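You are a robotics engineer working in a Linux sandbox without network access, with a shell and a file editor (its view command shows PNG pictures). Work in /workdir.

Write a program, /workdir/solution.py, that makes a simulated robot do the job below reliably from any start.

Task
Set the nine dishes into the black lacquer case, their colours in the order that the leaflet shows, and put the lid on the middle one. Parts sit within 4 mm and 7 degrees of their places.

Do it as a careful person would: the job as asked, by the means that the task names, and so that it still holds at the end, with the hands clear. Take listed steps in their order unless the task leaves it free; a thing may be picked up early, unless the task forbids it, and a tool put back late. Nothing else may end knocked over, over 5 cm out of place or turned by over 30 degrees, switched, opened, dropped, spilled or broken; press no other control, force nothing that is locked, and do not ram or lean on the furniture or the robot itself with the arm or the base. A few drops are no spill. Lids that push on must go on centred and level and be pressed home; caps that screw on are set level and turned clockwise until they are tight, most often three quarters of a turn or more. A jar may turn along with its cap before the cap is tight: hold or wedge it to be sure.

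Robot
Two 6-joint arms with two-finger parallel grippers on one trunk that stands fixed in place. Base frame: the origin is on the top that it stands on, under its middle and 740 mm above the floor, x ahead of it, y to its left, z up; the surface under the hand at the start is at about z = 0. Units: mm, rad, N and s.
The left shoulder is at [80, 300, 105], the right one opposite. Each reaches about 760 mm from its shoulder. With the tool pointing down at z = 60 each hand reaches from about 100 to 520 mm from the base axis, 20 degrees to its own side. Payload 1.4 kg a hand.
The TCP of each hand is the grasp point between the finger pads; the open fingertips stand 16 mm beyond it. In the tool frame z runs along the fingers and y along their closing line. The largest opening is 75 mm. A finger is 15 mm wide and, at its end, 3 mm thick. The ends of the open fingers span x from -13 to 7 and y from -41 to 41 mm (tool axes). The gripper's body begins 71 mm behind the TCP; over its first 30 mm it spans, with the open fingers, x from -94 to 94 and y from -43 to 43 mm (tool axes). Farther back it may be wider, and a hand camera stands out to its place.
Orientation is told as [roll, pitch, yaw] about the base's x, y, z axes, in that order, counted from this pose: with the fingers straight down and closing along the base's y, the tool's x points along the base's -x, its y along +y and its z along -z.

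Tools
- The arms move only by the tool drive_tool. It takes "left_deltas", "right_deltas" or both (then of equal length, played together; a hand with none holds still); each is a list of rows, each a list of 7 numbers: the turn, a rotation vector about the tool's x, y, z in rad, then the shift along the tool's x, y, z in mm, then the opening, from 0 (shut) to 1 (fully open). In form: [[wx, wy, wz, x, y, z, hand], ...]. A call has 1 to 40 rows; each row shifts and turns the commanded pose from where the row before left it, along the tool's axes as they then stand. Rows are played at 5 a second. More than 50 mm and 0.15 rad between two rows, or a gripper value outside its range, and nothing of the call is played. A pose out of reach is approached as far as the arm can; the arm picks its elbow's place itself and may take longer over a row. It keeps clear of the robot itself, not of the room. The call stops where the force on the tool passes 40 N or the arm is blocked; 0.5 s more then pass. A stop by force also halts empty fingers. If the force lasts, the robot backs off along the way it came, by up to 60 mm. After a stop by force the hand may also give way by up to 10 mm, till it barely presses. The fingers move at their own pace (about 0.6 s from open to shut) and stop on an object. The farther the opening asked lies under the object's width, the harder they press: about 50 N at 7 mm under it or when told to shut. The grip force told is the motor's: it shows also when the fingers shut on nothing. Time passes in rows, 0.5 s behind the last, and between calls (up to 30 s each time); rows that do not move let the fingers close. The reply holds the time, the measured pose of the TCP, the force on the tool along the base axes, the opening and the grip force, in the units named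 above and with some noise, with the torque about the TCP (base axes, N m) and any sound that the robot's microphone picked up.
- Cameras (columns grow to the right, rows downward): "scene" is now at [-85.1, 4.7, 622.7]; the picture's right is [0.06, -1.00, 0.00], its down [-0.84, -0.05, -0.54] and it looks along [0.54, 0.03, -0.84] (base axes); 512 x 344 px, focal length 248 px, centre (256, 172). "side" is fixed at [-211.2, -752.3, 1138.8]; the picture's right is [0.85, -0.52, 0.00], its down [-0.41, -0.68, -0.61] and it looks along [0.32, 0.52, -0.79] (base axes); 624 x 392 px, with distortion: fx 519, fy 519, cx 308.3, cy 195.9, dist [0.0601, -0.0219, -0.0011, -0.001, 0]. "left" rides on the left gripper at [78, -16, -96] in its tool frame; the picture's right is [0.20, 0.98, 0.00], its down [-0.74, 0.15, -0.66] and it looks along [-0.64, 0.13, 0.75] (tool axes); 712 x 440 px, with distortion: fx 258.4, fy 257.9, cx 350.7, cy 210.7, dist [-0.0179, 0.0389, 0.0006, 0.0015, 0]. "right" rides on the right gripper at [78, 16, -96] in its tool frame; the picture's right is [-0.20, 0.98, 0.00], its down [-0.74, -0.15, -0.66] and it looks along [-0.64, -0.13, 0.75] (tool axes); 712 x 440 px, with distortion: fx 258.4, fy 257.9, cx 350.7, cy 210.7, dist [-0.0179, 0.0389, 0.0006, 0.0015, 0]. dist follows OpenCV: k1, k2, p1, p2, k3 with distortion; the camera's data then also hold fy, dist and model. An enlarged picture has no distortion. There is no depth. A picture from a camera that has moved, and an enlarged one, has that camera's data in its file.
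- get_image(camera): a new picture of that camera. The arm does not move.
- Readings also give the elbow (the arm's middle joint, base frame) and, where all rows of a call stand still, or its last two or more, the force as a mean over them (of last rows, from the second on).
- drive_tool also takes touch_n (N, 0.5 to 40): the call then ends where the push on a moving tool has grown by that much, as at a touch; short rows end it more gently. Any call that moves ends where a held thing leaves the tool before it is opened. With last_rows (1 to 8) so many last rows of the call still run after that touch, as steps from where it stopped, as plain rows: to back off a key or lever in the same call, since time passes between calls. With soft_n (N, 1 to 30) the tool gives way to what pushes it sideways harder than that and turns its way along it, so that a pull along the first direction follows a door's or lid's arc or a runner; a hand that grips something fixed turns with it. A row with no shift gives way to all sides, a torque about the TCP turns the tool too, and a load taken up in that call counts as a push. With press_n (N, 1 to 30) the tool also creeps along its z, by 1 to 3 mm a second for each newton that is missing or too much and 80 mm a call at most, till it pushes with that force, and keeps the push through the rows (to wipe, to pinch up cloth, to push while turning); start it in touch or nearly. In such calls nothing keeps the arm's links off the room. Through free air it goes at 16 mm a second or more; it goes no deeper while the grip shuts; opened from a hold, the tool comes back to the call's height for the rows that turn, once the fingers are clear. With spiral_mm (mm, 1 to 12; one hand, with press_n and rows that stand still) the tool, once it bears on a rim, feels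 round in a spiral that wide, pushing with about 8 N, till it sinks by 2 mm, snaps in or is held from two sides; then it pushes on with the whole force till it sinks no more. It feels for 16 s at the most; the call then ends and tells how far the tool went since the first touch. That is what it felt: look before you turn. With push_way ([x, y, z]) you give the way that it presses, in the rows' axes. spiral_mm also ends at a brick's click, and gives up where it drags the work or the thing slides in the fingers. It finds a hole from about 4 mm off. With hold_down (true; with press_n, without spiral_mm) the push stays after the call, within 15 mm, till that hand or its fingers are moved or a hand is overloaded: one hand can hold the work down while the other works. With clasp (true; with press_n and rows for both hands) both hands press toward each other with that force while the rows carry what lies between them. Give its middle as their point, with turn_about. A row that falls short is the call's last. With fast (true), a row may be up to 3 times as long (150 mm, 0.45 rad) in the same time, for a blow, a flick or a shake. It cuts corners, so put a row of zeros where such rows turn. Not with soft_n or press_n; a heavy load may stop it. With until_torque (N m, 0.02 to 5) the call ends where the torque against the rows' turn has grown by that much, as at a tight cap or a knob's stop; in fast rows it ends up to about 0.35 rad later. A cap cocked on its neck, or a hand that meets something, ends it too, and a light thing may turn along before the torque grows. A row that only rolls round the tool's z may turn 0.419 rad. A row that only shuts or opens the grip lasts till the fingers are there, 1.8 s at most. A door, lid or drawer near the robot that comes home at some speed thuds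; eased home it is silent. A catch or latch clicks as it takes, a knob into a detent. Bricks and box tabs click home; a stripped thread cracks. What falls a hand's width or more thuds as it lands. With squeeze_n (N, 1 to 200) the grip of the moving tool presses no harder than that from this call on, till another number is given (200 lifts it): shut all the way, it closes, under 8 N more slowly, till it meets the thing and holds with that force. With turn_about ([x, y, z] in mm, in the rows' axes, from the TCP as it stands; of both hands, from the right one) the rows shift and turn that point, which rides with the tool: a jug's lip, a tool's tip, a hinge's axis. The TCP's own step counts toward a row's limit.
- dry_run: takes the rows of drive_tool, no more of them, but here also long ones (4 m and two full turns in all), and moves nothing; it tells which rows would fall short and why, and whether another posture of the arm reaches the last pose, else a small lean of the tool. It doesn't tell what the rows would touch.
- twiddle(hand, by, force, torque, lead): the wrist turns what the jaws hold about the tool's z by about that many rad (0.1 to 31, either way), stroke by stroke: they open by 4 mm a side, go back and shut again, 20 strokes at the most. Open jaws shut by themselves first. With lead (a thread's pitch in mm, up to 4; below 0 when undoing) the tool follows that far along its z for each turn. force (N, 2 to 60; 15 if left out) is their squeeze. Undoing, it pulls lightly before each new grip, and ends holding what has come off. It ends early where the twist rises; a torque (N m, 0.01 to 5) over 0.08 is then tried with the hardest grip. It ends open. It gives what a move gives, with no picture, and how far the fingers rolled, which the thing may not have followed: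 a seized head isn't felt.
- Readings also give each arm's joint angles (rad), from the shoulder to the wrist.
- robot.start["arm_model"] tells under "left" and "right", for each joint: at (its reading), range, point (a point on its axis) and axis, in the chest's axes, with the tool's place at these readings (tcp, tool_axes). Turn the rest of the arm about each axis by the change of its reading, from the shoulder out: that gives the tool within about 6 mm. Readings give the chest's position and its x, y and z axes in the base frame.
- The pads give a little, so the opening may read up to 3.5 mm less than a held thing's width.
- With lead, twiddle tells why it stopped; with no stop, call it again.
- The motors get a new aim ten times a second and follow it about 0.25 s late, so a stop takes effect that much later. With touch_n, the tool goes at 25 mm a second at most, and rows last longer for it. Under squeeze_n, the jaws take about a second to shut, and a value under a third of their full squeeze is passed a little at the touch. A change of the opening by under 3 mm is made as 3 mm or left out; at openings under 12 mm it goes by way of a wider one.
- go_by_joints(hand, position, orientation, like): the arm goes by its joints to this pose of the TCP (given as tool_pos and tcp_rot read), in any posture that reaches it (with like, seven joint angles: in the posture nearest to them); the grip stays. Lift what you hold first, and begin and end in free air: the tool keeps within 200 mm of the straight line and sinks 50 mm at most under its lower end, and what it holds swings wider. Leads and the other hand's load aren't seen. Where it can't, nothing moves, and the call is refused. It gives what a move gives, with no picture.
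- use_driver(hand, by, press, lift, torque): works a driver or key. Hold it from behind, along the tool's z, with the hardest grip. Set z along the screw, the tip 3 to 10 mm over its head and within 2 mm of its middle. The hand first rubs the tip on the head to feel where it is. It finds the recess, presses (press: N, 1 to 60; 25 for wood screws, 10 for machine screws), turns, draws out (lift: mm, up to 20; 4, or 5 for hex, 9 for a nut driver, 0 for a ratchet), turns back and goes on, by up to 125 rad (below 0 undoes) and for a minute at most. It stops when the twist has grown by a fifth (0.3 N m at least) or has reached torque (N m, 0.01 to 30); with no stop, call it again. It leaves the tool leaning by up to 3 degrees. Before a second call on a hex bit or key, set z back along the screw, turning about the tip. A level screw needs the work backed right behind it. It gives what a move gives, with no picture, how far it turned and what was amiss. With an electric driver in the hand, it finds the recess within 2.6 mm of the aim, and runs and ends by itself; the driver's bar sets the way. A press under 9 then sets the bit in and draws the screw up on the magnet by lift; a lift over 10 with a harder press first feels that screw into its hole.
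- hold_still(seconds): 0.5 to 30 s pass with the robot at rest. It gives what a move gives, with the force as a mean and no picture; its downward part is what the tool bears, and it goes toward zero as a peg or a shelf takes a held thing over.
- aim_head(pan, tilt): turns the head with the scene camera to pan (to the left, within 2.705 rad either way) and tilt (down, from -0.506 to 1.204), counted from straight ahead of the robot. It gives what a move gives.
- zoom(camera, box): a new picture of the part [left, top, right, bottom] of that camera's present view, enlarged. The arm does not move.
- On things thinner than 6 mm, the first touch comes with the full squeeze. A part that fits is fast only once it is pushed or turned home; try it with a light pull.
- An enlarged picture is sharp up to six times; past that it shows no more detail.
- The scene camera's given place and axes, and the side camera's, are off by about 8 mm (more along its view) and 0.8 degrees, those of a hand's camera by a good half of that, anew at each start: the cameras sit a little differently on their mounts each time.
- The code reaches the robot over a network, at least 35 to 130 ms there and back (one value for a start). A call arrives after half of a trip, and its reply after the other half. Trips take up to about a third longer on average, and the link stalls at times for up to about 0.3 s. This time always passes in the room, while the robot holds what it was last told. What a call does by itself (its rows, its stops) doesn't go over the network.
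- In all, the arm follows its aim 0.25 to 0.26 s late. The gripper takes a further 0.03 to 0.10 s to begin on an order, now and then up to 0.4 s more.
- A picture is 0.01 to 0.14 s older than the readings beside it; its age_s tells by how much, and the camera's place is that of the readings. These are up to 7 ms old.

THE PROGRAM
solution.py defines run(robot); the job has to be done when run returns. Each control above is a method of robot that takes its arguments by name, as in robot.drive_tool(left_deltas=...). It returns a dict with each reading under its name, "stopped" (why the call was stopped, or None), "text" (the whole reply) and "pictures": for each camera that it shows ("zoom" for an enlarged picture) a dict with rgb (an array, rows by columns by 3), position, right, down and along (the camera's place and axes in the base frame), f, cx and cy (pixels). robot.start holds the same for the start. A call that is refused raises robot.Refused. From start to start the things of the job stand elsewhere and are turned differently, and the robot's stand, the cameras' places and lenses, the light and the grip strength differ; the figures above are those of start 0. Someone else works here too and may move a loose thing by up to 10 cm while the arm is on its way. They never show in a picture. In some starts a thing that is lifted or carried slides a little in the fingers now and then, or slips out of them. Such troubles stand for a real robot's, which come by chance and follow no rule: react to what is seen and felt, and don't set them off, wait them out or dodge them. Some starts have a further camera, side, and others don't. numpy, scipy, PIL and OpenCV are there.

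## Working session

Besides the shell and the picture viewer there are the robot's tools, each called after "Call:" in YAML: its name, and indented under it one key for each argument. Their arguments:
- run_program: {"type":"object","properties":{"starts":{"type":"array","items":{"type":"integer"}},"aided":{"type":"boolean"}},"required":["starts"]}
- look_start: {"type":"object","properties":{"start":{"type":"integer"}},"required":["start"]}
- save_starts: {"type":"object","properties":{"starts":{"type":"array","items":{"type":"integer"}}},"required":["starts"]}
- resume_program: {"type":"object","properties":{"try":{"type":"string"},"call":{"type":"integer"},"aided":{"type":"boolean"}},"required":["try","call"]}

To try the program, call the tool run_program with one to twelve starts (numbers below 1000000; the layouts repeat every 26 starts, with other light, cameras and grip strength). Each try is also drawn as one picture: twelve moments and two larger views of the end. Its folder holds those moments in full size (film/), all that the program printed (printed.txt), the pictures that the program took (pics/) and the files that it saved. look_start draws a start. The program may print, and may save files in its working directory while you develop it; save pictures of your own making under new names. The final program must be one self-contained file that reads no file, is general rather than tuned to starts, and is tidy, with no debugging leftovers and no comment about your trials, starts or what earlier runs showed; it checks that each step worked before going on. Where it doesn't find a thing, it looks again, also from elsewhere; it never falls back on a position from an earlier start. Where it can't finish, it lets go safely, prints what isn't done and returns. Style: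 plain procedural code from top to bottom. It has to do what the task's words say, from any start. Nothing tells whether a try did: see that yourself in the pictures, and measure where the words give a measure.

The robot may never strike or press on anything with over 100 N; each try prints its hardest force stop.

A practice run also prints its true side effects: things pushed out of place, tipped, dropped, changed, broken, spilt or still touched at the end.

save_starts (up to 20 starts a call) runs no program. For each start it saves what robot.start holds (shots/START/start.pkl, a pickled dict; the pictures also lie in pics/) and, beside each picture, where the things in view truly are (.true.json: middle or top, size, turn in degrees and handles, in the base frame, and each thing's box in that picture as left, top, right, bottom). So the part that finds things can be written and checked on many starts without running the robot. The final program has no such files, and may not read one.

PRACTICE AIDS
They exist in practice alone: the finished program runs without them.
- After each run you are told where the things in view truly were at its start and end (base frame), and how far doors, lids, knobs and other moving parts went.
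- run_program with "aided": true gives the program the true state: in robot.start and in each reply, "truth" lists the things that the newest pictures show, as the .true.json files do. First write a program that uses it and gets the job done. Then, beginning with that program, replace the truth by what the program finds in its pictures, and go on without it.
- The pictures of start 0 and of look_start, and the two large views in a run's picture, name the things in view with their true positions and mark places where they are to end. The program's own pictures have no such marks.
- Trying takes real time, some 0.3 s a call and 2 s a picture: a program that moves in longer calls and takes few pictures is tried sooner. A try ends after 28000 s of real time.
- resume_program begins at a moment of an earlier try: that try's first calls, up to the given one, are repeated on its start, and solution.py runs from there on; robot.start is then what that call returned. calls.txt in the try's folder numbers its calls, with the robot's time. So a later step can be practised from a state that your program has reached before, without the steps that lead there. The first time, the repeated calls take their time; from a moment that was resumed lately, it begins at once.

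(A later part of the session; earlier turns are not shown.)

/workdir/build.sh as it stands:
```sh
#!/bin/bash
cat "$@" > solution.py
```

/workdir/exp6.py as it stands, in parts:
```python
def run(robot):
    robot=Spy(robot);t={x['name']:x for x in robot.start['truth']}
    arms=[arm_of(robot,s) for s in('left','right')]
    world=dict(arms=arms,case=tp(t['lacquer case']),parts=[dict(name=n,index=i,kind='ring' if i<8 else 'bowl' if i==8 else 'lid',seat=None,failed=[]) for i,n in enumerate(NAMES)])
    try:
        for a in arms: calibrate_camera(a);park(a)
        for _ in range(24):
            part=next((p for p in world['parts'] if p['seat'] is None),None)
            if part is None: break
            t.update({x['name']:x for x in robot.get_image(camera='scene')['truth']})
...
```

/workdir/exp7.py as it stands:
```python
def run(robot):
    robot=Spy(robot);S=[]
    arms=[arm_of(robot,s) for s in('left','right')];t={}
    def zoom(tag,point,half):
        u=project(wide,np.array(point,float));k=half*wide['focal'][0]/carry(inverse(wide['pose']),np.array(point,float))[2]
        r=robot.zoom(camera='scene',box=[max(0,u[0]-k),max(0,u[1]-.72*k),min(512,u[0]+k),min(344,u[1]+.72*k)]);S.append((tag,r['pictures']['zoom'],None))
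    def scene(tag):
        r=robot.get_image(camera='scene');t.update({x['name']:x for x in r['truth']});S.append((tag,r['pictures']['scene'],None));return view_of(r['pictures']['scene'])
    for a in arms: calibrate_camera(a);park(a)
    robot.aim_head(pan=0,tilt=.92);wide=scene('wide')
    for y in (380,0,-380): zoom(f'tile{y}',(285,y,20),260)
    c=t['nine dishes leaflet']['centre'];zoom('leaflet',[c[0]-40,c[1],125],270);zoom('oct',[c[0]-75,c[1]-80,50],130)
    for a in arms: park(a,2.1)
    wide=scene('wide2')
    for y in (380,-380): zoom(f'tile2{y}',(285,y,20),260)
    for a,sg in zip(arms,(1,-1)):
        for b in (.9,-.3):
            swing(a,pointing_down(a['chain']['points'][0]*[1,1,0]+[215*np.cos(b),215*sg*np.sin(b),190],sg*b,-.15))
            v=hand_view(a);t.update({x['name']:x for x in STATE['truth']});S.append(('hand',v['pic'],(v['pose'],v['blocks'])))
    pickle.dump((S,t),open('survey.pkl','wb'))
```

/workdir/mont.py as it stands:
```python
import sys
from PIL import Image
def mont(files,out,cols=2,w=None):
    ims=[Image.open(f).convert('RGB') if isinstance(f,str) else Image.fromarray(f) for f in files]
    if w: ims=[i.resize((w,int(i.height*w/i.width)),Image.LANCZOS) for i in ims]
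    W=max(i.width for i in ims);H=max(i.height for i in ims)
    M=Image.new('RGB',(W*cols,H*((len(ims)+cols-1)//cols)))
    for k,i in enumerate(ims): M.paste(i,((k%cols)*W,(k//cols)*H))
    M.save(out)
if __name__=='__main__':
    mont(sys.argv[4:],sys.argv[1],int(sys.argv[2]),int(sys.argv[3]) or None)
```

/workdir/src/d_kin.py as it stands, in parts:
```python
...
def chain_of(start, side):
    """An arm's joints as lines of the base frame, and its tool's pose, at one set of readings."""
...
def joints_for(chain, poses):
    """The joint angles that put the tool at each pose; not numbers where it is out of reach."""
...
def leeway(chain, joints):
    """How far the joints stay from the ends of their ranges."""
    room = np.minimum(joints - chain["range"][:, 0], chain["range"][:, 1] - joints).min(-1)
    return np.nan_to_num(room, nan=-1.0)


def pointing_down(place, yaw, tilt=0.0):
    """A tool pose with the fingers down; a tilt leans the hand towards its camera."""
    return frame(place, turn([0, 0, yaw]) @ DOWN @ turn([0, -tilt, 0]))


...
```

Call:
run_program:
  starts: [26,27,31,32,34,42,43,44,47]
  aided: true

```text
start 26: the program crashed; ended at 13 s after 9 calls; force stops 0; side effects: none; picture: runs/012_start26/film.png
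truly, at the start (base frame, mm): lacquer case middle [315.0, -4.0, 9.0], turned -89.0 degrees; carrot dish middle [227.0, -177.0, 26.0], turned -175.0 degrees; cucumber dish middle [269.0, 200.0, 26.0], turned 56.0 degrees; egg yolk dish middle [232.0, 486.0, 23.0], turned -45.0 degrees; beef dish middle [281.0, -310.0, 26.0], turned 86.0 degrees; egg white dish middle [380.0, -317.0, 26.0], turned 177.0 degrees; pepper dish middle [271.0, 310.0, 26.0], turned 99.0 degrees; mushroom dish middle [240.0, -456.0, 26.0], turned 180.0 degrees; radish dish middle [381.0, 398.0, 26.0], turned -142.0 degrees; wheat wrap dish middle [381.0, 227.0, 32.0], turned -76.0 degrees; inlaid lid middle [386.0, -219.0, 24.0], turned -102.0 degrees; dish board middle [328.0, -310.0, 4.0], turned -90.0 degrees; dish board middle [318.0, 313.0, 4.0], turned -86.0 degrees; nine dishes leaflet middle [619.0, 37.0, 133.0], turned -86.0 degrees
truly, at the end (base frame, mm): lacquer case middle [315.0, -4.0, 9.0], turned -89.0 degrees; carrot dish middle [227.0, -177.0, 26.0], turned -175.0 degrees; cucumber dish middle [269.0, 200.0, 26.0], turned 56.0 degrees; egg yolk dish middle [232.0, 486.0, 23.0], turned -45.0 degrees; beef dish middle [281.0, -310.0, 26.0], turned 86.0 degrees; egg white dish middle [380.0, -317.0, 26.0], turned 177.0 degrees; pepper dish middle [271.0, 310.0, 26.0], turned 99.0 degrees; mushroom dish middle [240.0, -456.0, 26.0], turned 180.0 degrees; radish dish middle [381.0, 398.0, 26.0], turned -142.0 degrees; wheat wrap dish middle [381.0, 227.0, 32.0], turned -76.0 degrees; inlaid lid middle [386.0, -219.0, 24.0], turned -102.0 degrees; dish board middle [318.0, 313.0, 4.0], turned -86.0 degrees; dish board middle [328.0, -310.0, 4.0], turned -90.0 degrees
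Traceback (most recent call last):
  File "solution.py", line 961, in run
    c=t['nine dishes leaflet']['centre'];zoom('leaflet',[c[0]-40,c[1],125],270);zoom('oct',[c[0]-75,c[1]-80,50],130)
      ~^^^^^^^^^^^^^^^^^^^^^^^
KeyError: 'nine dishes leaflet'

start 27: the program crashed; ended at 13 s after 9 calls; force stops 0; side effects: none; picture: runs/012_start27/film.png
truly, at the start (base frame, mm): lacquer case middle [302.0, -42.0, 9.0], turned -94.0 degrees; carrot dish middle [180.0, -264.0, 26.0], turned 142.0 degrees; cucumber dish middle [222.0, 159.0, 26.0], turned -84.0 degrees; egg yolk dish middle [208.0, 421.0, 26.0], turned 8.0 degrees; beef dish middle [215.0, -380.0, 26.0], turned 46.0 degrees; egg white dish middle [317.0, -395.0, 26.0], turned 100.0 degrees; pepper dish middle [251.0, 301.0, 26.0], turned 83.0 degrees; mushroom dish middle [258.0, -521.0, 23.0], turned 154.0 degrees; radish dish middle [351.0, 407.0, 26.0], turned 67.0 degrees; wheat wrap dish middle [327.0, 176.0, 32.0], turned -82.0 degrees; inlaid lid middle [323.0, -255.0, 24.0], turned -102.0 degrees; dish board middle [272.0, 268.0, 4.0], turned -92.0 degrees; dish board middle [265.0, -345.0, 4.0], turned -90.0 degrees; nine dishes leaflet middle [568.0, 73.0, 133.0], turned -94.0 degrees
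truly, at the end (base frame, mm): lacquer case middle [302.0, -42.0, 9.0], turned -94.0 degrees; carrot dish middle [180.0, -264.0, 26.0], turned 142.0 degrees; cucumber dish middle [222.0, 159.0, 26.0], turned -84.0 degrees; egg yolk dish middle [208.0, 421.0, 26.0], turned 8.0 degrees; beef dish middle [215.0, -380.0, 26.0], turned 46.0 degrees; egg white dish middle [317.0, -395.0, 26.0], turned 100.0 degrees; pepper dish middle [251.0, 301.0, 26.0], turned 83.0 degrees; mushroom dish middle [258.0, -521.0, 23.0], turned 154.0 degrees; radish dish middle [351.0, 407.0, 26.0], turned 67.0 degrees; wheat wrap dish middle [327.0, 176.0, 32.0], turned -82.0 degrees; inlaid lid middle [323.0, -255.0, 24.0], turned -102.0 degrees; dish board middle [265.0, -345.0, 4.0], turned -90.0 degrees; dish board middle [272.0, 268.0, 4.0], turned -92.0 degrees
Traceback (most recent call last):
  File "solution.py", line 961, in run
    c=t['nine dishes leaflet']['centre'];zoom('leaflet',[c[0]-40,c[1],125],270);zoom('oct',[c[0]-75,c[1]-80,50],130)
      ~^^^^^^^^^^^^^^^^^^^^^^^
KeyError: 'nine dishes leaflet'

start 31: the program crashed; ended at 13 s after 9 calls; force stops 0; side effects: none; picture: runs/012_start31/film.png
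truly, at the start (base frame, mm): lacquer case middle [335.0, 10.0, 9.0], turned -90.0 degrees; carrot dish middle [236.0, -165.0, 26.0], turned -164.0 degrees; cucumber dish middle [276.0, 231.0, 26.0], turned -90.0 degrees; egg yolk dish middle [329.0, 474.0, 26.0], turned -80.0 degrees; beef dish middle [263.0, -294.0, 26.0], turned 89.0 degrees; egg white dish middle [389.0, -329.0, 26.0], turned -175.0 degrees; pepper dish middle [291.0, 340.0, 26.0], turned 87.0 degrees; mushroom dish middle [312.0, -446.0, 26.0], turned -28.0 degrees; radish dish middle [433.0, 384.0, 26.0], turned 169.0 degrees; wheat wrap dish middle [398.0, 198.0, 32.0], turned 42.0 degrees; inlaid lid middle [371.0, -220.0, 24.0], turned -122.0 degrees; dish board middle [338.0, 333.0, 4.0], turned -98.0 degrees; dish board middle [310.0, -292.0, 4.0], turned -87.0 degrees; nine dishes leaflet middle [604.0, 92.0, 133.0], turned -92.0 degrees
truly, at the end (base frame, mm): lacquer case middle [335.0, 10.0, 9.0], turned -90.0 degrees; carrot dish middle [236.0, -165.0, 26.0], turned -164.0 degrees; cucumber dish middle [276.0, 231.0, 26.0], turned -90.0 degrees; egg yolk dish middle [329.0, 474.0, 26.0], turned -80.0 degrees; beef dish middle [263.0, -294.0, 26.0], turned 89.0 degrees; egg white dish middle [389.0, -329.0, 26.0], turned -175.0 degrees; pepper dish middle [291.0, 340.0, 26.0], turned 87.0 degrees; mushroom dish middle [312.0, -446.0, 26.0], turned -28.0 degrees; radish dish middle [433.0, 384.0, 26.0], turned 169.0 degrees; wheat wrap dish middle [398.0, 198.0, 32.0], turned 42.0 degrees; inlaid lid middle [371.0, -220.0, 24.0], turned -122.0 degrees; dish board middle [338.0, 333.0, 4.0], turned -98.0 degrees; dish board middle [310.0, -292.0, 4.0], turned -87.0 degrees
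Traceback (most recent call last):
  File "solution.py", line 961, in run
    c=t['nine dishes leaflet']['centre'];zoom('leaflet',[c[0]-40,c[1],125],270);zoom('oct',[c[0]-75,c[1]-80,50],130)
      ~^^^^^^^^^^^^^^^^^^^^^^^
KeyError: 'nine dishes leaflet'

start 32: the program crashed; ended at 14 s after 9 calls; force stops 0; side effects: none; picture: runs/012_start32/film.png
truly, at the start (base frame, mm): lacquer case middle [264.0, 57.0, 9.0], turned -98.0 degrees; carrot dish middle [154.0, -144.0, 26.0], turned -121.0 degrees; cucumber dish middle [231.0, 267.0, 26.0], turned -83.0 degrees; egg yolk dish middle [270.0, 525.0, 26.0], turned 4.0 degrees; beef dish middle [224.0, -259.0, 26.0], turned 90.0 degrees; egg white dish middle [326.0, -301.0, 26.0], turned 104.0 degrees; pepper dish middle [234.0, 377.0, 26.0], turned 94.0 degrees; mushroom dish middle [227.0, -354.0, 26.0], turned -163.0 degrees; radish dish middle [334.0, 425.0, 26.0], turned 84.0 degrees; wheat wrap dish middle [336.0, 284.0, 32.0], turned -81.0 degrees; inlaid lid middle [322.0, -161.0, 24.0], turned -98.0 degrees; nine dishes leaflet middle [518.0, 172.0, 133.0], turned -93.0 degrees; dish board middle [271.0, -255.0, 4.0], turned -86.0 degrees; dish board middle [281.0, 376.0, 4.0], turned -91.0 degrees
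truly, at the end (base frame, mm): lacquer case middle [264.0, 57.0, 9.0], turned -98.0 degrees; carrot dish middle [154.0, -144.0, 26.0], turned -121.0 degrees; cucumber dish middle [231.0, 267.0, 26.0], turned -83.0 degrees; egg yolk dish middle [270.0, 525.0, 26.0], turned 4.0 degrees; beef dish middle [224.0, -259.0, 26.0], turned 90.0 degrees; egg white dish middle [326.0, -301.0, 26.0], turned 104.0 degrees; pepper dish middle [234.0, 377.0, 26.0], turned 94.0 degrees; mushroom dish middle [227.0, -354.0, 26.0], turned -163.0 degrees; radish dish middle [334.0, 425.0, 26.0], turned 84.0 degrees; wheat wrap dish middle [336.0, 284.0, 32.0], turned -81.0 degrees; inlaid lid middle [322.0, -161.0, 24.0], turned -98.0 degrees; dish board middle [281.0, 376.0, 4.0], turned -91.0 degrees; dish board middle [271.0, -255.0, 4.0], turned -86.0 degrees
Traceback (most recent call last):
  File "solution.py", line 961, in run
    c=t['nine dishes leaflet']['centre'];zoom('leaflet',[c[0]-40,c[1],125],270);zoom('oct',[c[0]-75,c[1]-80,50],130)
      ~^^^^^^^^^^^^^^^^^^^^^^^
KeyError: 'nine dishes leaflet'

start 34: the program crashed; ended at 13 s after 9 calls; force stops 0; side effects: none; picture: runs/012_start34/film.png
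truly, at the start (base frame, mm): lacquer case middle [292.0, 21.0, 9.0], turned -89.0 degrees; carrot dish middle [187.0, -162.0, 26.0], turned 92.0 degrees; cucumber dish middle [218.0, 205.0, 26.0], turned -82.0 degrees; egg yolk dish middle [140.0, 465.0, 23.0], turned 108.0 degrees; beef dish middle [223.0, -298.0, 26.0], turned 91.0 degrees; egg white dish middle [326.0, -340.0, 26.0], turned 105.0 degrees; pepper dish middle [241.0, 325.0, 26.0], turned 168.0 degrees; mushroom dish middle [275.0, -449.0, 26.0], turned 158.0 degrees; radish dish middle [310.0, 492.0, 23.0], turned -55.0 degrees; wheat wrap dish middle [345.0, 223.0, 32.0], turned 177.0 degrees; inlaid lid middle [334.0, -212.0, 24.0], turned -75.0 degrees; dish board middle [270.0, -294.0, 4.0], turned -85.0 degrees; dish board middle [265.0, 315.0, 4.0], turned -90.0 degrees; nine dishes leaflet middle [552.0, -39.0, 133.0], turned -94.0 degrees
truly, at the end (base frame, mm): lacquer case middle [292.0, 21.0, 9.0], turned -89.0 degrees; carrot dish middle [187.0, -162.0, 26.0], turned 92.0 degrees; cucumber dish middle [218.0, 205.0, 26.0], turned -82.0 degrees; egg yolk dish middle [140.0, 465.0, 23.0], turned 108.0 degrees; beef dish middle [223.0, -298.0, 26.0], turned 91.0 degrees; egg white dish middle [326.0, -340.0, 26.0], turned 105.0 degrees; pepper dish middle [241.0, 325.0, 26.0], turned 168.0 degrees; mushroom dish middle [275.0, -449.0, 26.0], turned 158.0 degrees; radish dish middle [310.0, 492.0, 23.0], turned -55.0 degrees; wheat wrap dish middle [345.0, 223.0, 32.0], turned 177.0 degrees; inlaid lid middle [334.0, -212.0, 24.0], turned -75.0 degrees; dish board middle [265.0, 315.0, 4.0], turned -90.0 degrees; dish board middle [270.0, -294.0, 4.0], turned -85.0 degrees
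Traceback (most recent call last):
  File "solution.py", line 961, in run
    c=t['nine dishes leaflet']['centre'];zoom('leaflet',[c[0]-40,c[1],125],270);zoom('oct',[c[0]-75,c[1]-80,50],130)
      ~^^^^^^^^^^^^^^^^^^^^^^^
KeyError: 'nine dishes leaflet'

start 42: the program crashed; ended at 12 s after 9 calls; force stops 0; side effects: none; picture: runs/012_start42/film.png
truly, at the start (base frame, mm): lacquer case middle [324.0, 86.0, 9.0], turned -87.0 degrees; carrot dish middle [240.0, -108.0, 26.0], turned -29.0 degrees; cucumber dish middle [267.0, 292.0, 26.0], turned -81.0 degrees; egg yolk dish middle [185.0, 375.0, 22.0], turned 88.0 degrees; beef dish middle [276.0, -211.0, 26.0], turned 88.0 degrees; egg white dish middle [383.0, -266.0, 26.0], turned 138.0 degrees; pepper dish middle [265.0, 402.0, 26.0], turned 96.0 degrees; mushroom dish middle [249.0, -316.0, 26.0], turned 9.0 degrees; radish dish middle [350.0, 551.0, 26.0], turned -172.0 degrees; wheat wrap dish middle [371.0, 313.0, 32.0], turned -79.0 degrees; inlaid lid middle [378.0, -127.0, 24.0], turned 149.0 degrees; dish board middle [323.0, -209.0, 4.0], turned -88.0 degrees; dish board middle [312.0, 402.0, 4.0], turned -89.0 degrees
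truly, at the end (base frame, mm): lacquer case middle [324.0, 86.0, 9.0], turned -87.0 degrees; carrot dish middle [240.0, -108.0, 26.0], turned -29.0 degrees; cucumber dish middle [267.0, 292.0, 26.0], turned -81.0 degrees; egg yolk dish middle [185.0, 375.0, 22.0], turned 88.0 degrees; beef dish middle [276.0, -211.0, 26.0], turned 88.0 degrees; egg white dish middle [383.0, -266.0, 26.0], turned 138.0 degrees; pepper dish middle [265.0, 402.0, 26.0], turned 96.0 degrees; mushroom dish middle [249.0, -316.0, 26.0], turned 9.0 degrees; radish dish middle [350.0, 551.0, 26.0], turned -172.0 degrees; wheat wrap dish middle [371.0, 313.0, 32.0], turned -79.0 degrees; inlaid lid middle [378.0, -127.0, 24.0], turned 149.0 degrees; dish board middle [312.0, 402.0, 4.0], turned -89.0 degrees
Traceback (most recent call last):
  File "solution.py", line 961, in run
    c=t['nine dishes leaflet']['centre'];zoom('leaflet',[c[0]-40,c[1],125],270);zoom('oct',[c[0]-75,c[1]-80,50],130)
      ~^^^^^^^^^^^^^^^^^^^^^^^
KeyError: 'nine dishes leaflet'

start 43: the program crashed; ended at 13 s after 9 calls; force stops 0; side effects: none; picture: runs/012_start43/film.png
truly, at the start (base frame, mm): lacquer case middle [324.0, 76.0, 9.0], turned -85.0 degrees; carrot dish middle [195.0, -111.0, 23.0], turned 138.0 degrees; cucumber dish middle [267.0, 261.0, 26.0], turned 99.0 degrees; egg yolk dish middle [293.0, 496.0, 26.0], turned -102.0 degrees; beef dish middle [275.0, -276.0, 26.0], turned 88.0 degrees; egg white dish middle [367.0, -295.0, 26.0], turned 100.0 degrees; pepper dish middle [285.0, 386.0, 26.0], turned 91.0 degrees; mushroom dish middle [268.0, -403.0, 26.0], turned 86.0 degrees; radish dish middle [393.0, 449.0, 26.0], turned 40.0 degrees; wheat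 wrap dish middle [383.0, 288.0, 32.0], turned -84.0 degrees; inlaid lid middle [373.0, -155.0, 24.0], turned -102.0 degrees; dish board middle [315.0, -245.0, 4.0], turned -90.0 degrees; dish board middle [332.0, 382.0, 4.0], turned -94.0 degrees; nine dishes leaflet middle [564.0, 131.0, 133.0], turned -91.0 degrees
truly, at the end (base frame, mm): lacquer case middle [324.0, 76.0, 9.0], turned -85.0 degrees; carrot dish middle [195.0, -111.0, 23.0], turned 138.0 degrees; cucumber dish middle [267.0, 261.0, 26.0], turned 99.0 degrees; egg yolk dish middle [293.0, 496.0, 26.0], turned -102.0 degrees; beef dish middle [275.0, -276.0, 26.0], turned 88.0 degrees; egg white dish middle [367.0, -295.0, 26.0], turned 100.0 degrees; pepper dish middle [285.0, 386.0, 26.0], turned 91.0 degrees; mushroom dish middle [268.0, -403.0, 26.0], turned 86.0 degrees; radish dish middle [393.0, 449.0, 26.0], turned 40.0 degrees; wheat wrap dish middle [383.0, 288.0, 32.0], turned -84.0 degrees; inlaid lid middle [373.0, -155.0, 24.0], turned -102.0 degrees; dish board middle [332.0, 382.0, 4.0], turned -94.0 degrees; dish board middle [315.0, -245.0, 4.0], turned -90.0 degrees
Traceback (most recent call last):
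  File "solution.py", line 961, in run
    c=t['nine dishes leaflet']['centre'];zoom('leaflet',[c[0]-40,c[1],125],270);zoom('oct',[c[0]-75,c[1]-80,50],130)
      ~^^^^^^^^^^^^^^^^^^^^^^^
KeyError: 'nine dishes leaflet'

start 44: the program crashed; ended at 14 s after 9 calls; force stops 0; side effects: none; picture: runs/012_start44/film.png
truly, at the start (base frame, mm): lacquer case middle [330.0, 68.0, 9.0], turned -93.0 degrees; carrot dish middle [242.0, -108.0, 26.0], turned 97.0 degrees; cucumber dish middle [271.0, 257.0, 26.0], turned -83.0 degrees; egg yolk dish middle [257.0, 539.0, 24.0], turned 23.0 degrees; beef dish middle [268.0, -245.0, 26.0], turned 86.0 degrees; egg white dish middle [367.0, -295.0, 26.0], turned 100.0 degrees; pepper dish middle [265.0, 400.0, 26.0], turned 130.0 degrees; mushroom dish middle [353.0, -418.0, 23.0], turned -179.0 degrees; radish dish middle [430.0, 422.0, 25.0], turned 48.0 degrees; wheat wrap dish middle [374.0, 292.0, 32.0], turned 76.0 degrees; inlaid lid middle [373.0, -155.0, 24.0], turned -102.0 degrees; dish board middle [315.0, -245.0, 4.0], turned -90.0 degrees; dish board middle [319.0, 366.0, 4.0], turned -91.0 degrees; nine dishes leaflet middle [577.0, 110.0, 133.0], turned -92.0 degrees
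truly, at the end (base frame, mm): lacquer case middle [330.0, 68.0, 9.0], turned -93.0 degrees; carrot dish middle [242.0, -108.0, 26.0], turned 97.0 degrees; cucumber dish middle [271.0, 257.0, 26.0], turned -83.0 degrees; egg yolk dish middle [257.0, 539.0, 24.0], turned 23.0 degrees; beef dish middle [268.0, -245.0, 26.0], turned 86.0 degrees; egg white dish middle [367.0, -295.0, 26.0], turned 100.0 degrees; pepper dish middle [265.0, 400.0, 26.0], turned 130.0 degrees; mushroom dish middle [353.0, -418.0, 23.0], turned -179.0 degrees; radish dish middle [430.0, 422.0, 25.0], turned 48.0 degrees; wheat wrap dish middle [374.0, 292.0, 32.0], turned 76.0 degrees; inlaid lid middle [373.0, -155.0, 24.0], turned -102.0 degrees; dish board middle [319.0, 366.0, 4.0], turned -91.0 degrees; dish board middle [315.0, -245.0, 4.0], turned -90.0 degrees
Traceback (most recent call last):
  File "solution.py", line 961, in run
    c=t['nine dishes leaflet']['centre'];zoom('leaflet',[c[0]-40,c[1],125],270);zoom('oct',[c[0]-75,c[1]-80,50],130)
      ~^^^^^^^^^^^^^^^^^^^^^^^
KeyError: 'nine dishes leaflet'

start 47: the program crashed; ended at 13 s after 9 calls; force stops 0; side effects: none; picture: runs/012_start47/film.png
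truly, at the start (base frame, mm): lacquer case middle [364.0, 67.0, 9.0], turned -84.0 degrees; carrot dish middle [209.0, -191.0, 23.0], turned 39.0 degrees; cucumber dish middle [268.0, 255.0, 26.0], turned -82.0 degrees; egg yolk dish middle [224.0, 474.0, 26.0], turned -97.0 degrees; beef dish middle [293.0, -317.0, 26.0], turned -74.0 degrees; egg white dish middle [385.0, -296.0, 26.0], turned 101.0 degrees; pepper dish middle [271.0, 355.0, 26.0], turned 18.0 degrees; mushroom dish middle [305.0, -414.0, 25.0], turned -6.0 degrees; radish dish middle [332.0, 453.0, 26.0], turned 83.0 degrees; wheat wrap dish middle [396.0, 286.0, 32.0], turned 145.0 degrees; inlaid lid middle [389.0, -156.0, 24.0], turned -101.0 degrees; dish board middle [333.0, -247.0, 4.0], turned -89.0 degrees; dish board middle [315.0, 365.0, 4.0], turned -90.0 degrees; nine dishes leaflet middle [616.0, 34.0, 133.0], turned -94.0 degrees
truly, at the end (base frame, mm): lacquer case middle [364.0, 67.0, 9.0], turned -84.0 degrees; carrot dish middle [209.0, -191.0, 23.0], turned 39.0 degrees; cucumber dish middle [268.0, 255.0, 26.0], turned -82.0 degrees; egg yolk dish middle [224.0, 474.0, 26.0], turned -97.0 degrees; beef dish middle [293.0, -317.0, 26.0], turned -74.0 degrees; egg white dish middle [385.0, -296.0, 26.0], turned 101.0 degrees; pepper dish middle [271.0, 355.0, 26.0], turned 18.0 degrees; mushroom dish middle [305.0, -414.0, 25.0], turned -6.0 degrees; radish dish middle [332.0, 453.0, 26.0], turned 83.0 degrees; wheat wrap dish middle [396.0, 286.0, 32.0], turned 145.0 degrees; inlaid lid middle [389.0, -156.0, 24.0], turned -101.0 degrees; dish board middle [315.0, 365.0, 4.0], turned -90.0 degrees; dish board middle [333.0, -247.0, 4.0], turned -89.0 degrees
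Traceback (most recent call last):
  File "solution.py", line 961, in run
    c=t['nine dishes leaflet']['centre'];zoom('leaflet',[c[0]-40,c[1],125],270);zoom('oct',[c[0]-75,c[1]-80,50],130)
      ~^^^^^^^^^^^^^^^^^^^^^^^
KeyError: 'nine dishes leaflet'
```

```bash
cd /workdir && python - <<'E'
s=open('exp7.py').read()
s=s.replace("""    c=t['nine dishes leaflet']['centre'];zoom('leaflet',[c[0]-40,c[1],125],270);zoom('oct',[c[0]-75,c[1]-80,50],130)
""","""    rgb=wide['rgb'];lo=rgb[...,2];m=((lo>.55*np.percentile(lo[30:150,150:360],95))&(lo>.55*rgb[...,0])).astype(np.uint8);m[:,:110]=0;m[:,400:]=0
    n,lab,st,cen=cv2.connectedComponentsWithStats(cv2.morphologyEx(m,cv2.MORPH_OPEN,np.ones((3,3))));k=1+np.argmax(st[1:,4]*(cen[1:,1]<170));x,y,w,h,_=st[k].astype(float)
    for tag,b in (('leaflet',[x-12,max(0,y-8),x+w+12,y+h+10]),('oct',[x+.4*w,y+.55*h,x+w,y+h+4])): S.append((tag,robot.zoom(camera='scene',box=b)['pictures']['zoom'],None))
""").replace("t={}","t={x['name']:x for x in robot.start['truth']}")
open('exp7.py','w').write(s)
E
./build.sh src/{a_head,b_shapes,c_vision,d_kin,e_motion,g_plan,h_handling}.py devlog.py exp7.py
```

```text
(no output)
```

Call:
run_program:
  starts: [32]
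  aided: true

```text
start 32: the program ran to its end; ended at 23 s after 20 calls; force stops 0; side effects: none; picture: runs/013_start32/film.png
truly, at the start (base frame, mm): lacquer case middle [264.0, 57.0, 9.0], turned -98.0 degrees; carrot dish middle [154.0, -144.0, 26.0], turned -121.0 degrees; cucumber dish middle [231.0, 267.0, 26.0], turned -83.0 degrees; egg yolk dish middle [270.0, 525.0, 26.0], turned 4.0 degrees; beef dish middle [224.0, -259.0, 26.0], turned 90.0 degrees; egg white dish middle [326.0, -301.0, 26.0], turned 104.0 degrees; pepper dish middle [234.0, 377.0, 26.0], turned 94.0 degrees; mushroom dish middle [227.0, -354.0, 26.0], turned -163.0 degrees; radish dish middle [334.0, 425.0, 26.0], turned 84.0 degrees; wheat wrap dish middle [336.0, 284.0, 32.0], turned -81.0 degrees; inlaid lid middle [322.0, -161.0, 24.0], turned -98.0 degrees; nine dishes leaflet middle [518.0, 172.0, 133.0], turned -93.0 degrees; dish board middle [271.0, -255.0, 4.0], turned -86.0 degrees; dish board middle [281.0, 376.0, 4.0], turned -91.0 degrees
truly, at the end (base frame, mm): lacquer case middle [264.0, 57.0, 9.0], turned -98.0 degrees; carrot dish middle [154.0, -144.0, 26.0], turned -121.0 degrees; cucumber dish middle [231.0, 267.0, 26.0], turned -83.0 degrees; egg yolk dish middle [270.0, 525.0, 26.0], turned 4.0 degrees; beef dish middle [224.0, -259.0, 26.0], turned 90.0 degrees; egg white dish middle [326.0, -301.0, 26.0], turned 104.0 degrees; pepper dish middle [234.0, 377.0, 26.0], turned 94.0 degrees; mushroom dish middle [227.0, -354.0, 26.0], turned -163.0 degrees; radish dish middle [334.0, 425.0, 26.0], turned 84.0 degrees; wheat wrap dish middle [336.0, 284.0, 32.0], turned -81.0 degrees; inlaid lid middle [322.0, -161.0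, 24.0], turned -98.0 degrees; dish board middle [281.0, 376.0, 4.0], turned -91.0 degrees
```

```bash
cd /workdir && python -c "
from dev import *
S,t=pickle.load(open('runs/013_start32/survey.pkl','rb'))
print([(s[0],s[1]['rgb'].shape,s[1]['f']) for s in S])
mont([s[1]['rgb'] for s in S],'m1.png',3,640)"
```

```text
[('wide', (344, 512, 3), 223.0), ('tile380', (344, 512, 3), 648.0), ('tile0', (344, 512, 3), 648.0), ('tile-380', (344, 512, 3), 648.6), ('leaflet', (344, 512, 3), 679.0), ('oct', (344, 512, 3), 1399.5), ('wide2', (344, 512, 3), 223.0), ('tile2380', (344, 512, 3), 648.6), ('tile2-380', (344, 512, 3), 648.0), ('hand', (440, 712, 3), 258.4), ('hand', (440, 712, 3), 258.4), ('hand', (440, 712, 3), 258.4), ('hand', (440, 712, 3), 258.4)]
```

View /workdir/m1.png

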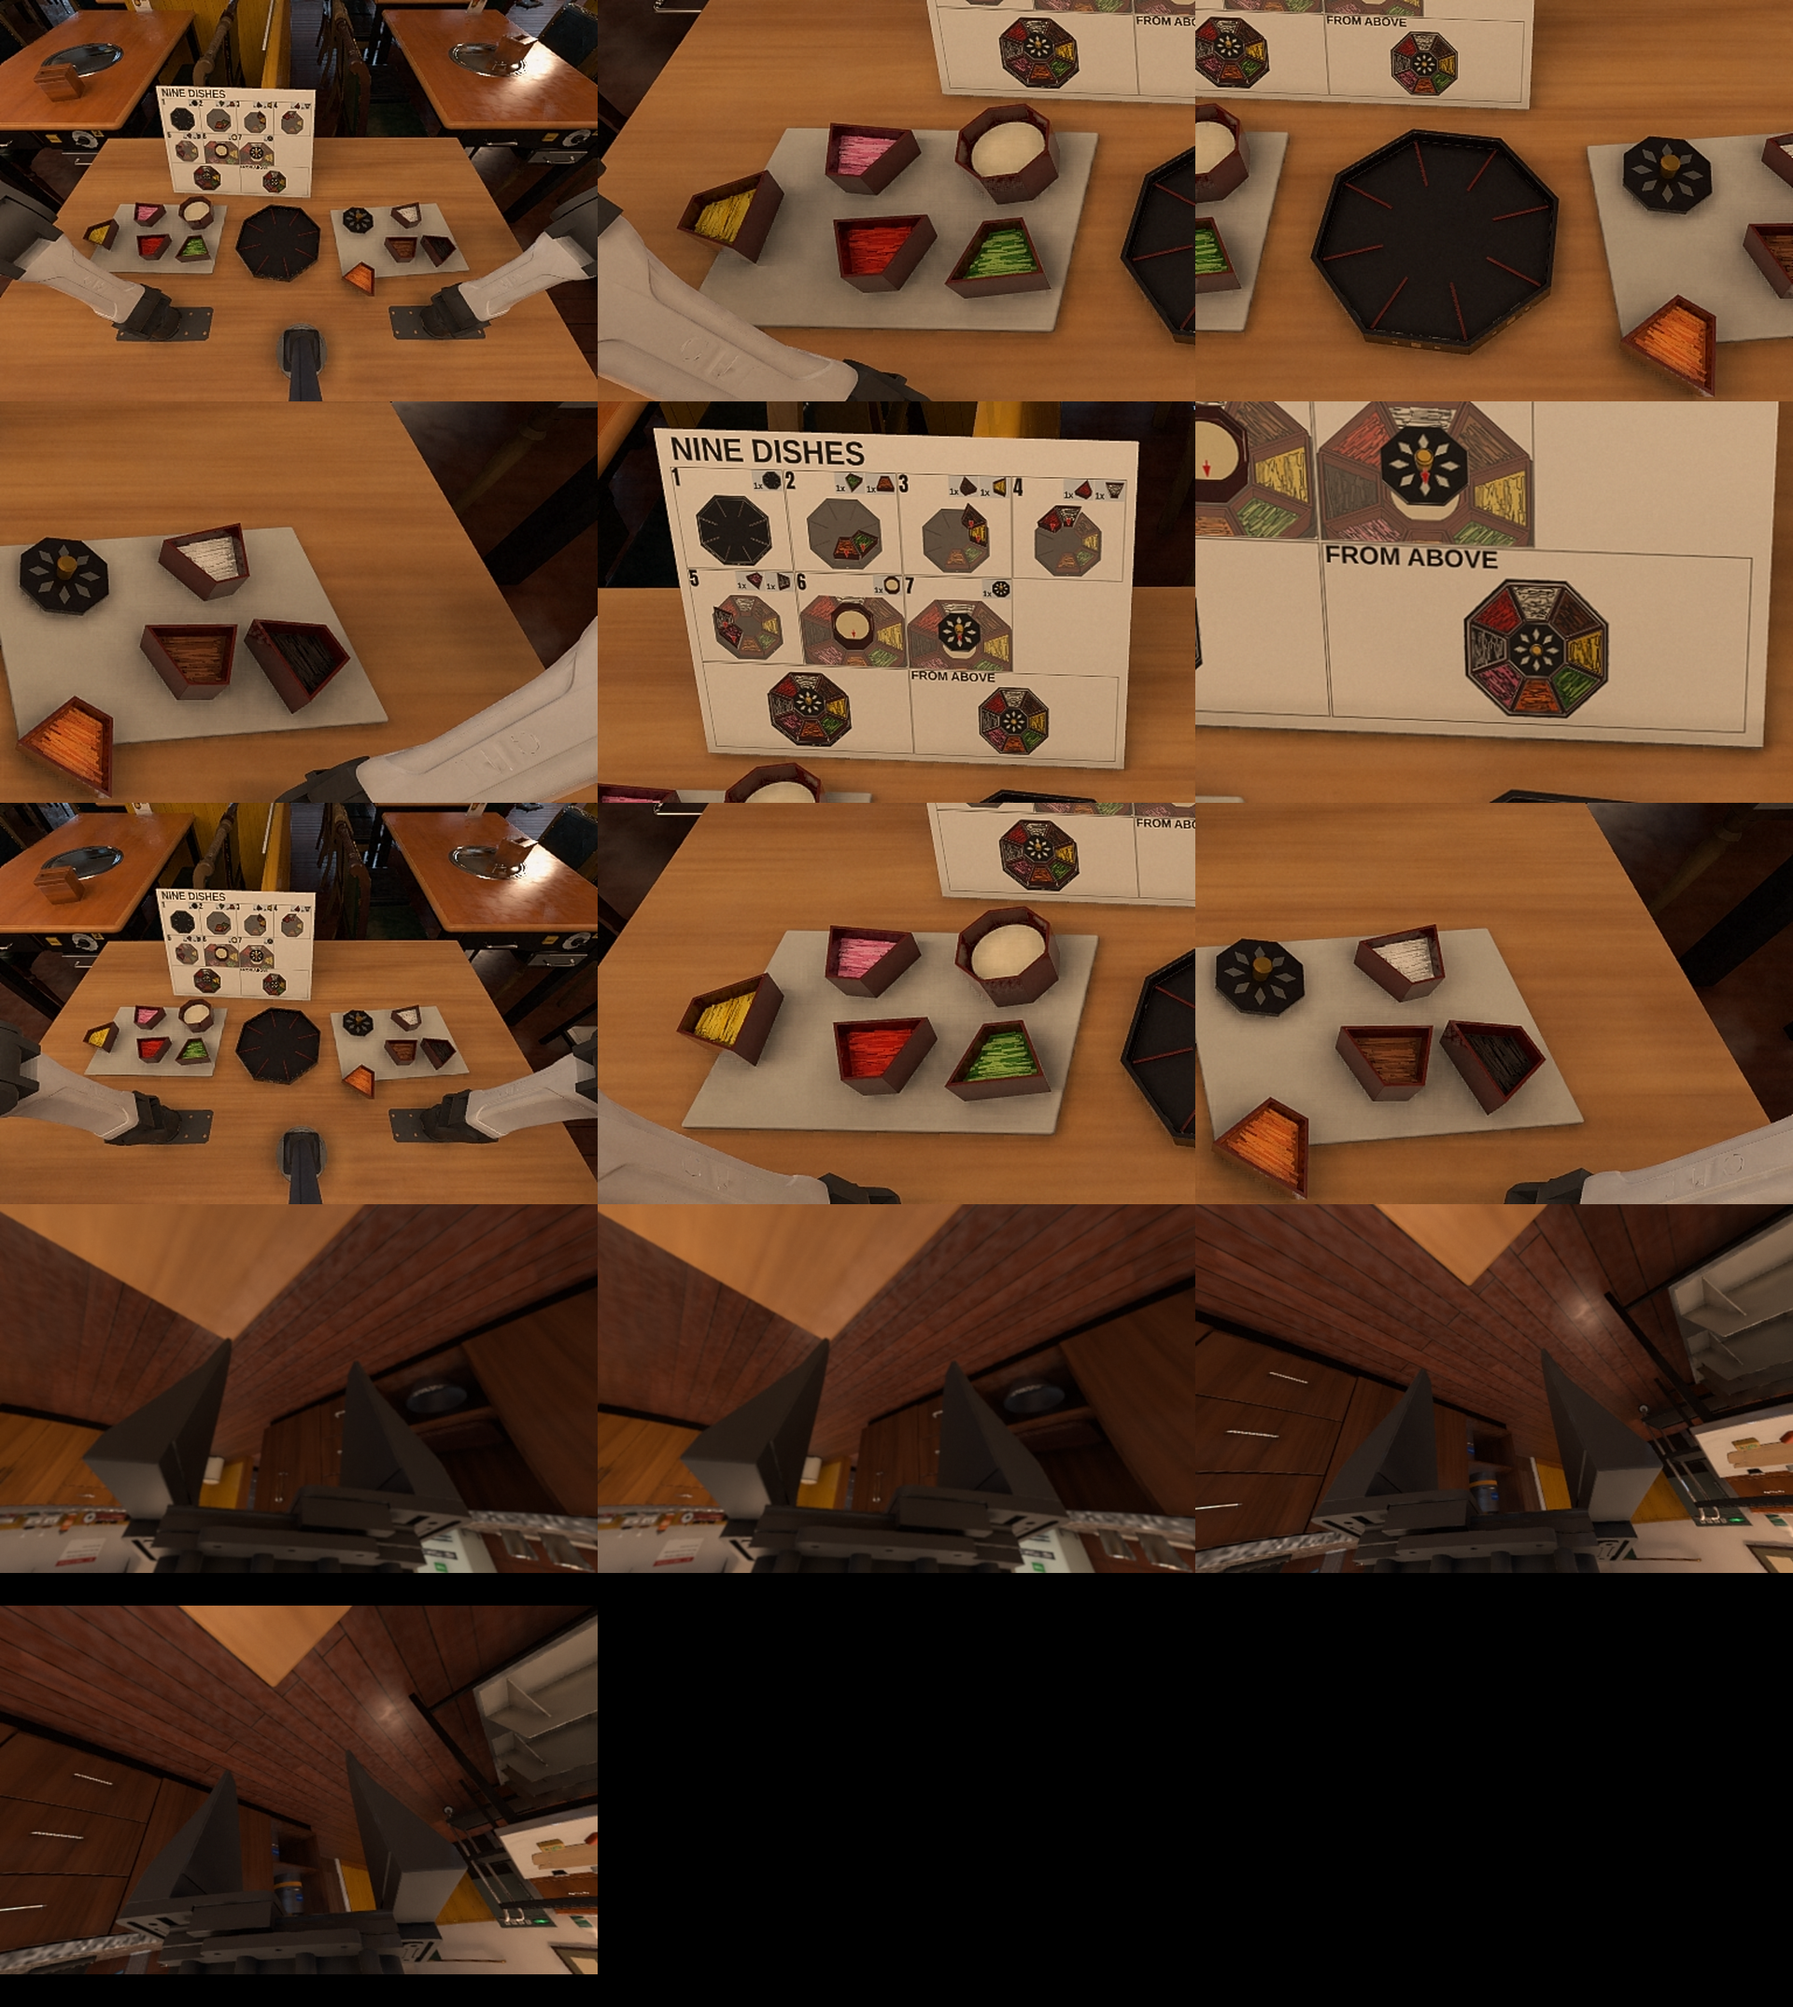

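```bash
cd /workdir && python - <<'E'
from dev import *
st=pickle.load(open('shots/0/start.pkl','rb'));ch=chain_of(st,'left');print(ch['range'].round(2),ch['points'].round())
for tilt in (-.3,-.15,0,.15):
  for z in (120,150,190):
    print(tilt,z,[ (r,round(float(leeway(ch,joints_for(ch,pointing_down([80+r*np.cos(.5),300+r*np.sin(.5),z],.5,tilt)[None]))[0]),2)) for r in (150,190,230,270,330)])
E
```

```text
[[-2.58  3.02]
 [-1.54  2.06]
 [ 0.03  3.05]
 [-1.54  1.54]
 [ 0.03  3.11]
 [-2.06  2.06]] [[ 60. 300.  64.]
 [ 80. 300. 105.]
 [192. 299. 344.]
 [444. 296. 356.]
 [483. 296. 282.]
 [444. 296. 247.]]
-0.3 120 [(150, 0.03), (190, 0.02), (230, -0.03), (270, -0.1), (330, -0.3)]
-0.3 150 [(150, -0.08), (190, -0.1), (230, -0.15), (270, -0.22), (330, -0.5)]
-0.3 190 [(150, -0.24), (190, -0.26), (230, -0.31), (270, -0.41), (330, -1.0)]
-0.15 120 [(150, 0.12), (190, 0.13), (230, 0.1), (270, 0.06), (330, -0.08)]
-0.15 150 [(150, 0.0), (190, 0.01), (230, -0.02), (270, -0.06), (330, -0.22)]
-0.15 190 [(150, -0.15), (190, -0.15), (230, -0.18), (270, -0.24), (330, -0.54)]
0 120 [(150, 0.21), (190, 0.24), (230, 0.24), (270, 0.21), (330, 0.13)]
0 150 [(150, 0.09), (190, 0.12), (230, 0.12), (270, 0.09), (330, -0.0)]
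0 190 [(150, -0.06), (190, -0.04), (230, -0.05), (270, -0.08), (330, -0.21)]
0.15 120 [(150, 0.3), (190, 0.35), (230, 0.37), (270, 0.37), (330, 0.32)]
0.15 150 [(150, 0.19), (190, 0.23), (230, 0.25), (270, 0.25), (330, 0.2)]
0.15 190 [(150, 0.04), (190, 0.08), (230, 0.09), (270, 0.09), (330, 0.02)]
```

```bash
cd /workdir && sed -i 's/for b in (.9,-.3):/for b in (.9,-.2):/; s/\[215\*np.cos(b),215\*sg\*np.sin(b),190\],sg\*b,-.15/[210*np.cos(b),210*sg*np.sin(b),140],sg*b,0/; s/calibrate_camera(a);park(a)/calibrate_camera(a);park(a,1.9)/; s/for a in arms: park(a,2.1)/for a in arms: park(a,1.1)/' exp7.py && ./build.sh src/{a_head,b_shapes,c_vision,d_kin,e_motion,g_plan,h_handling}.py devlog.py exp7.py
```

```text
(no output)
```

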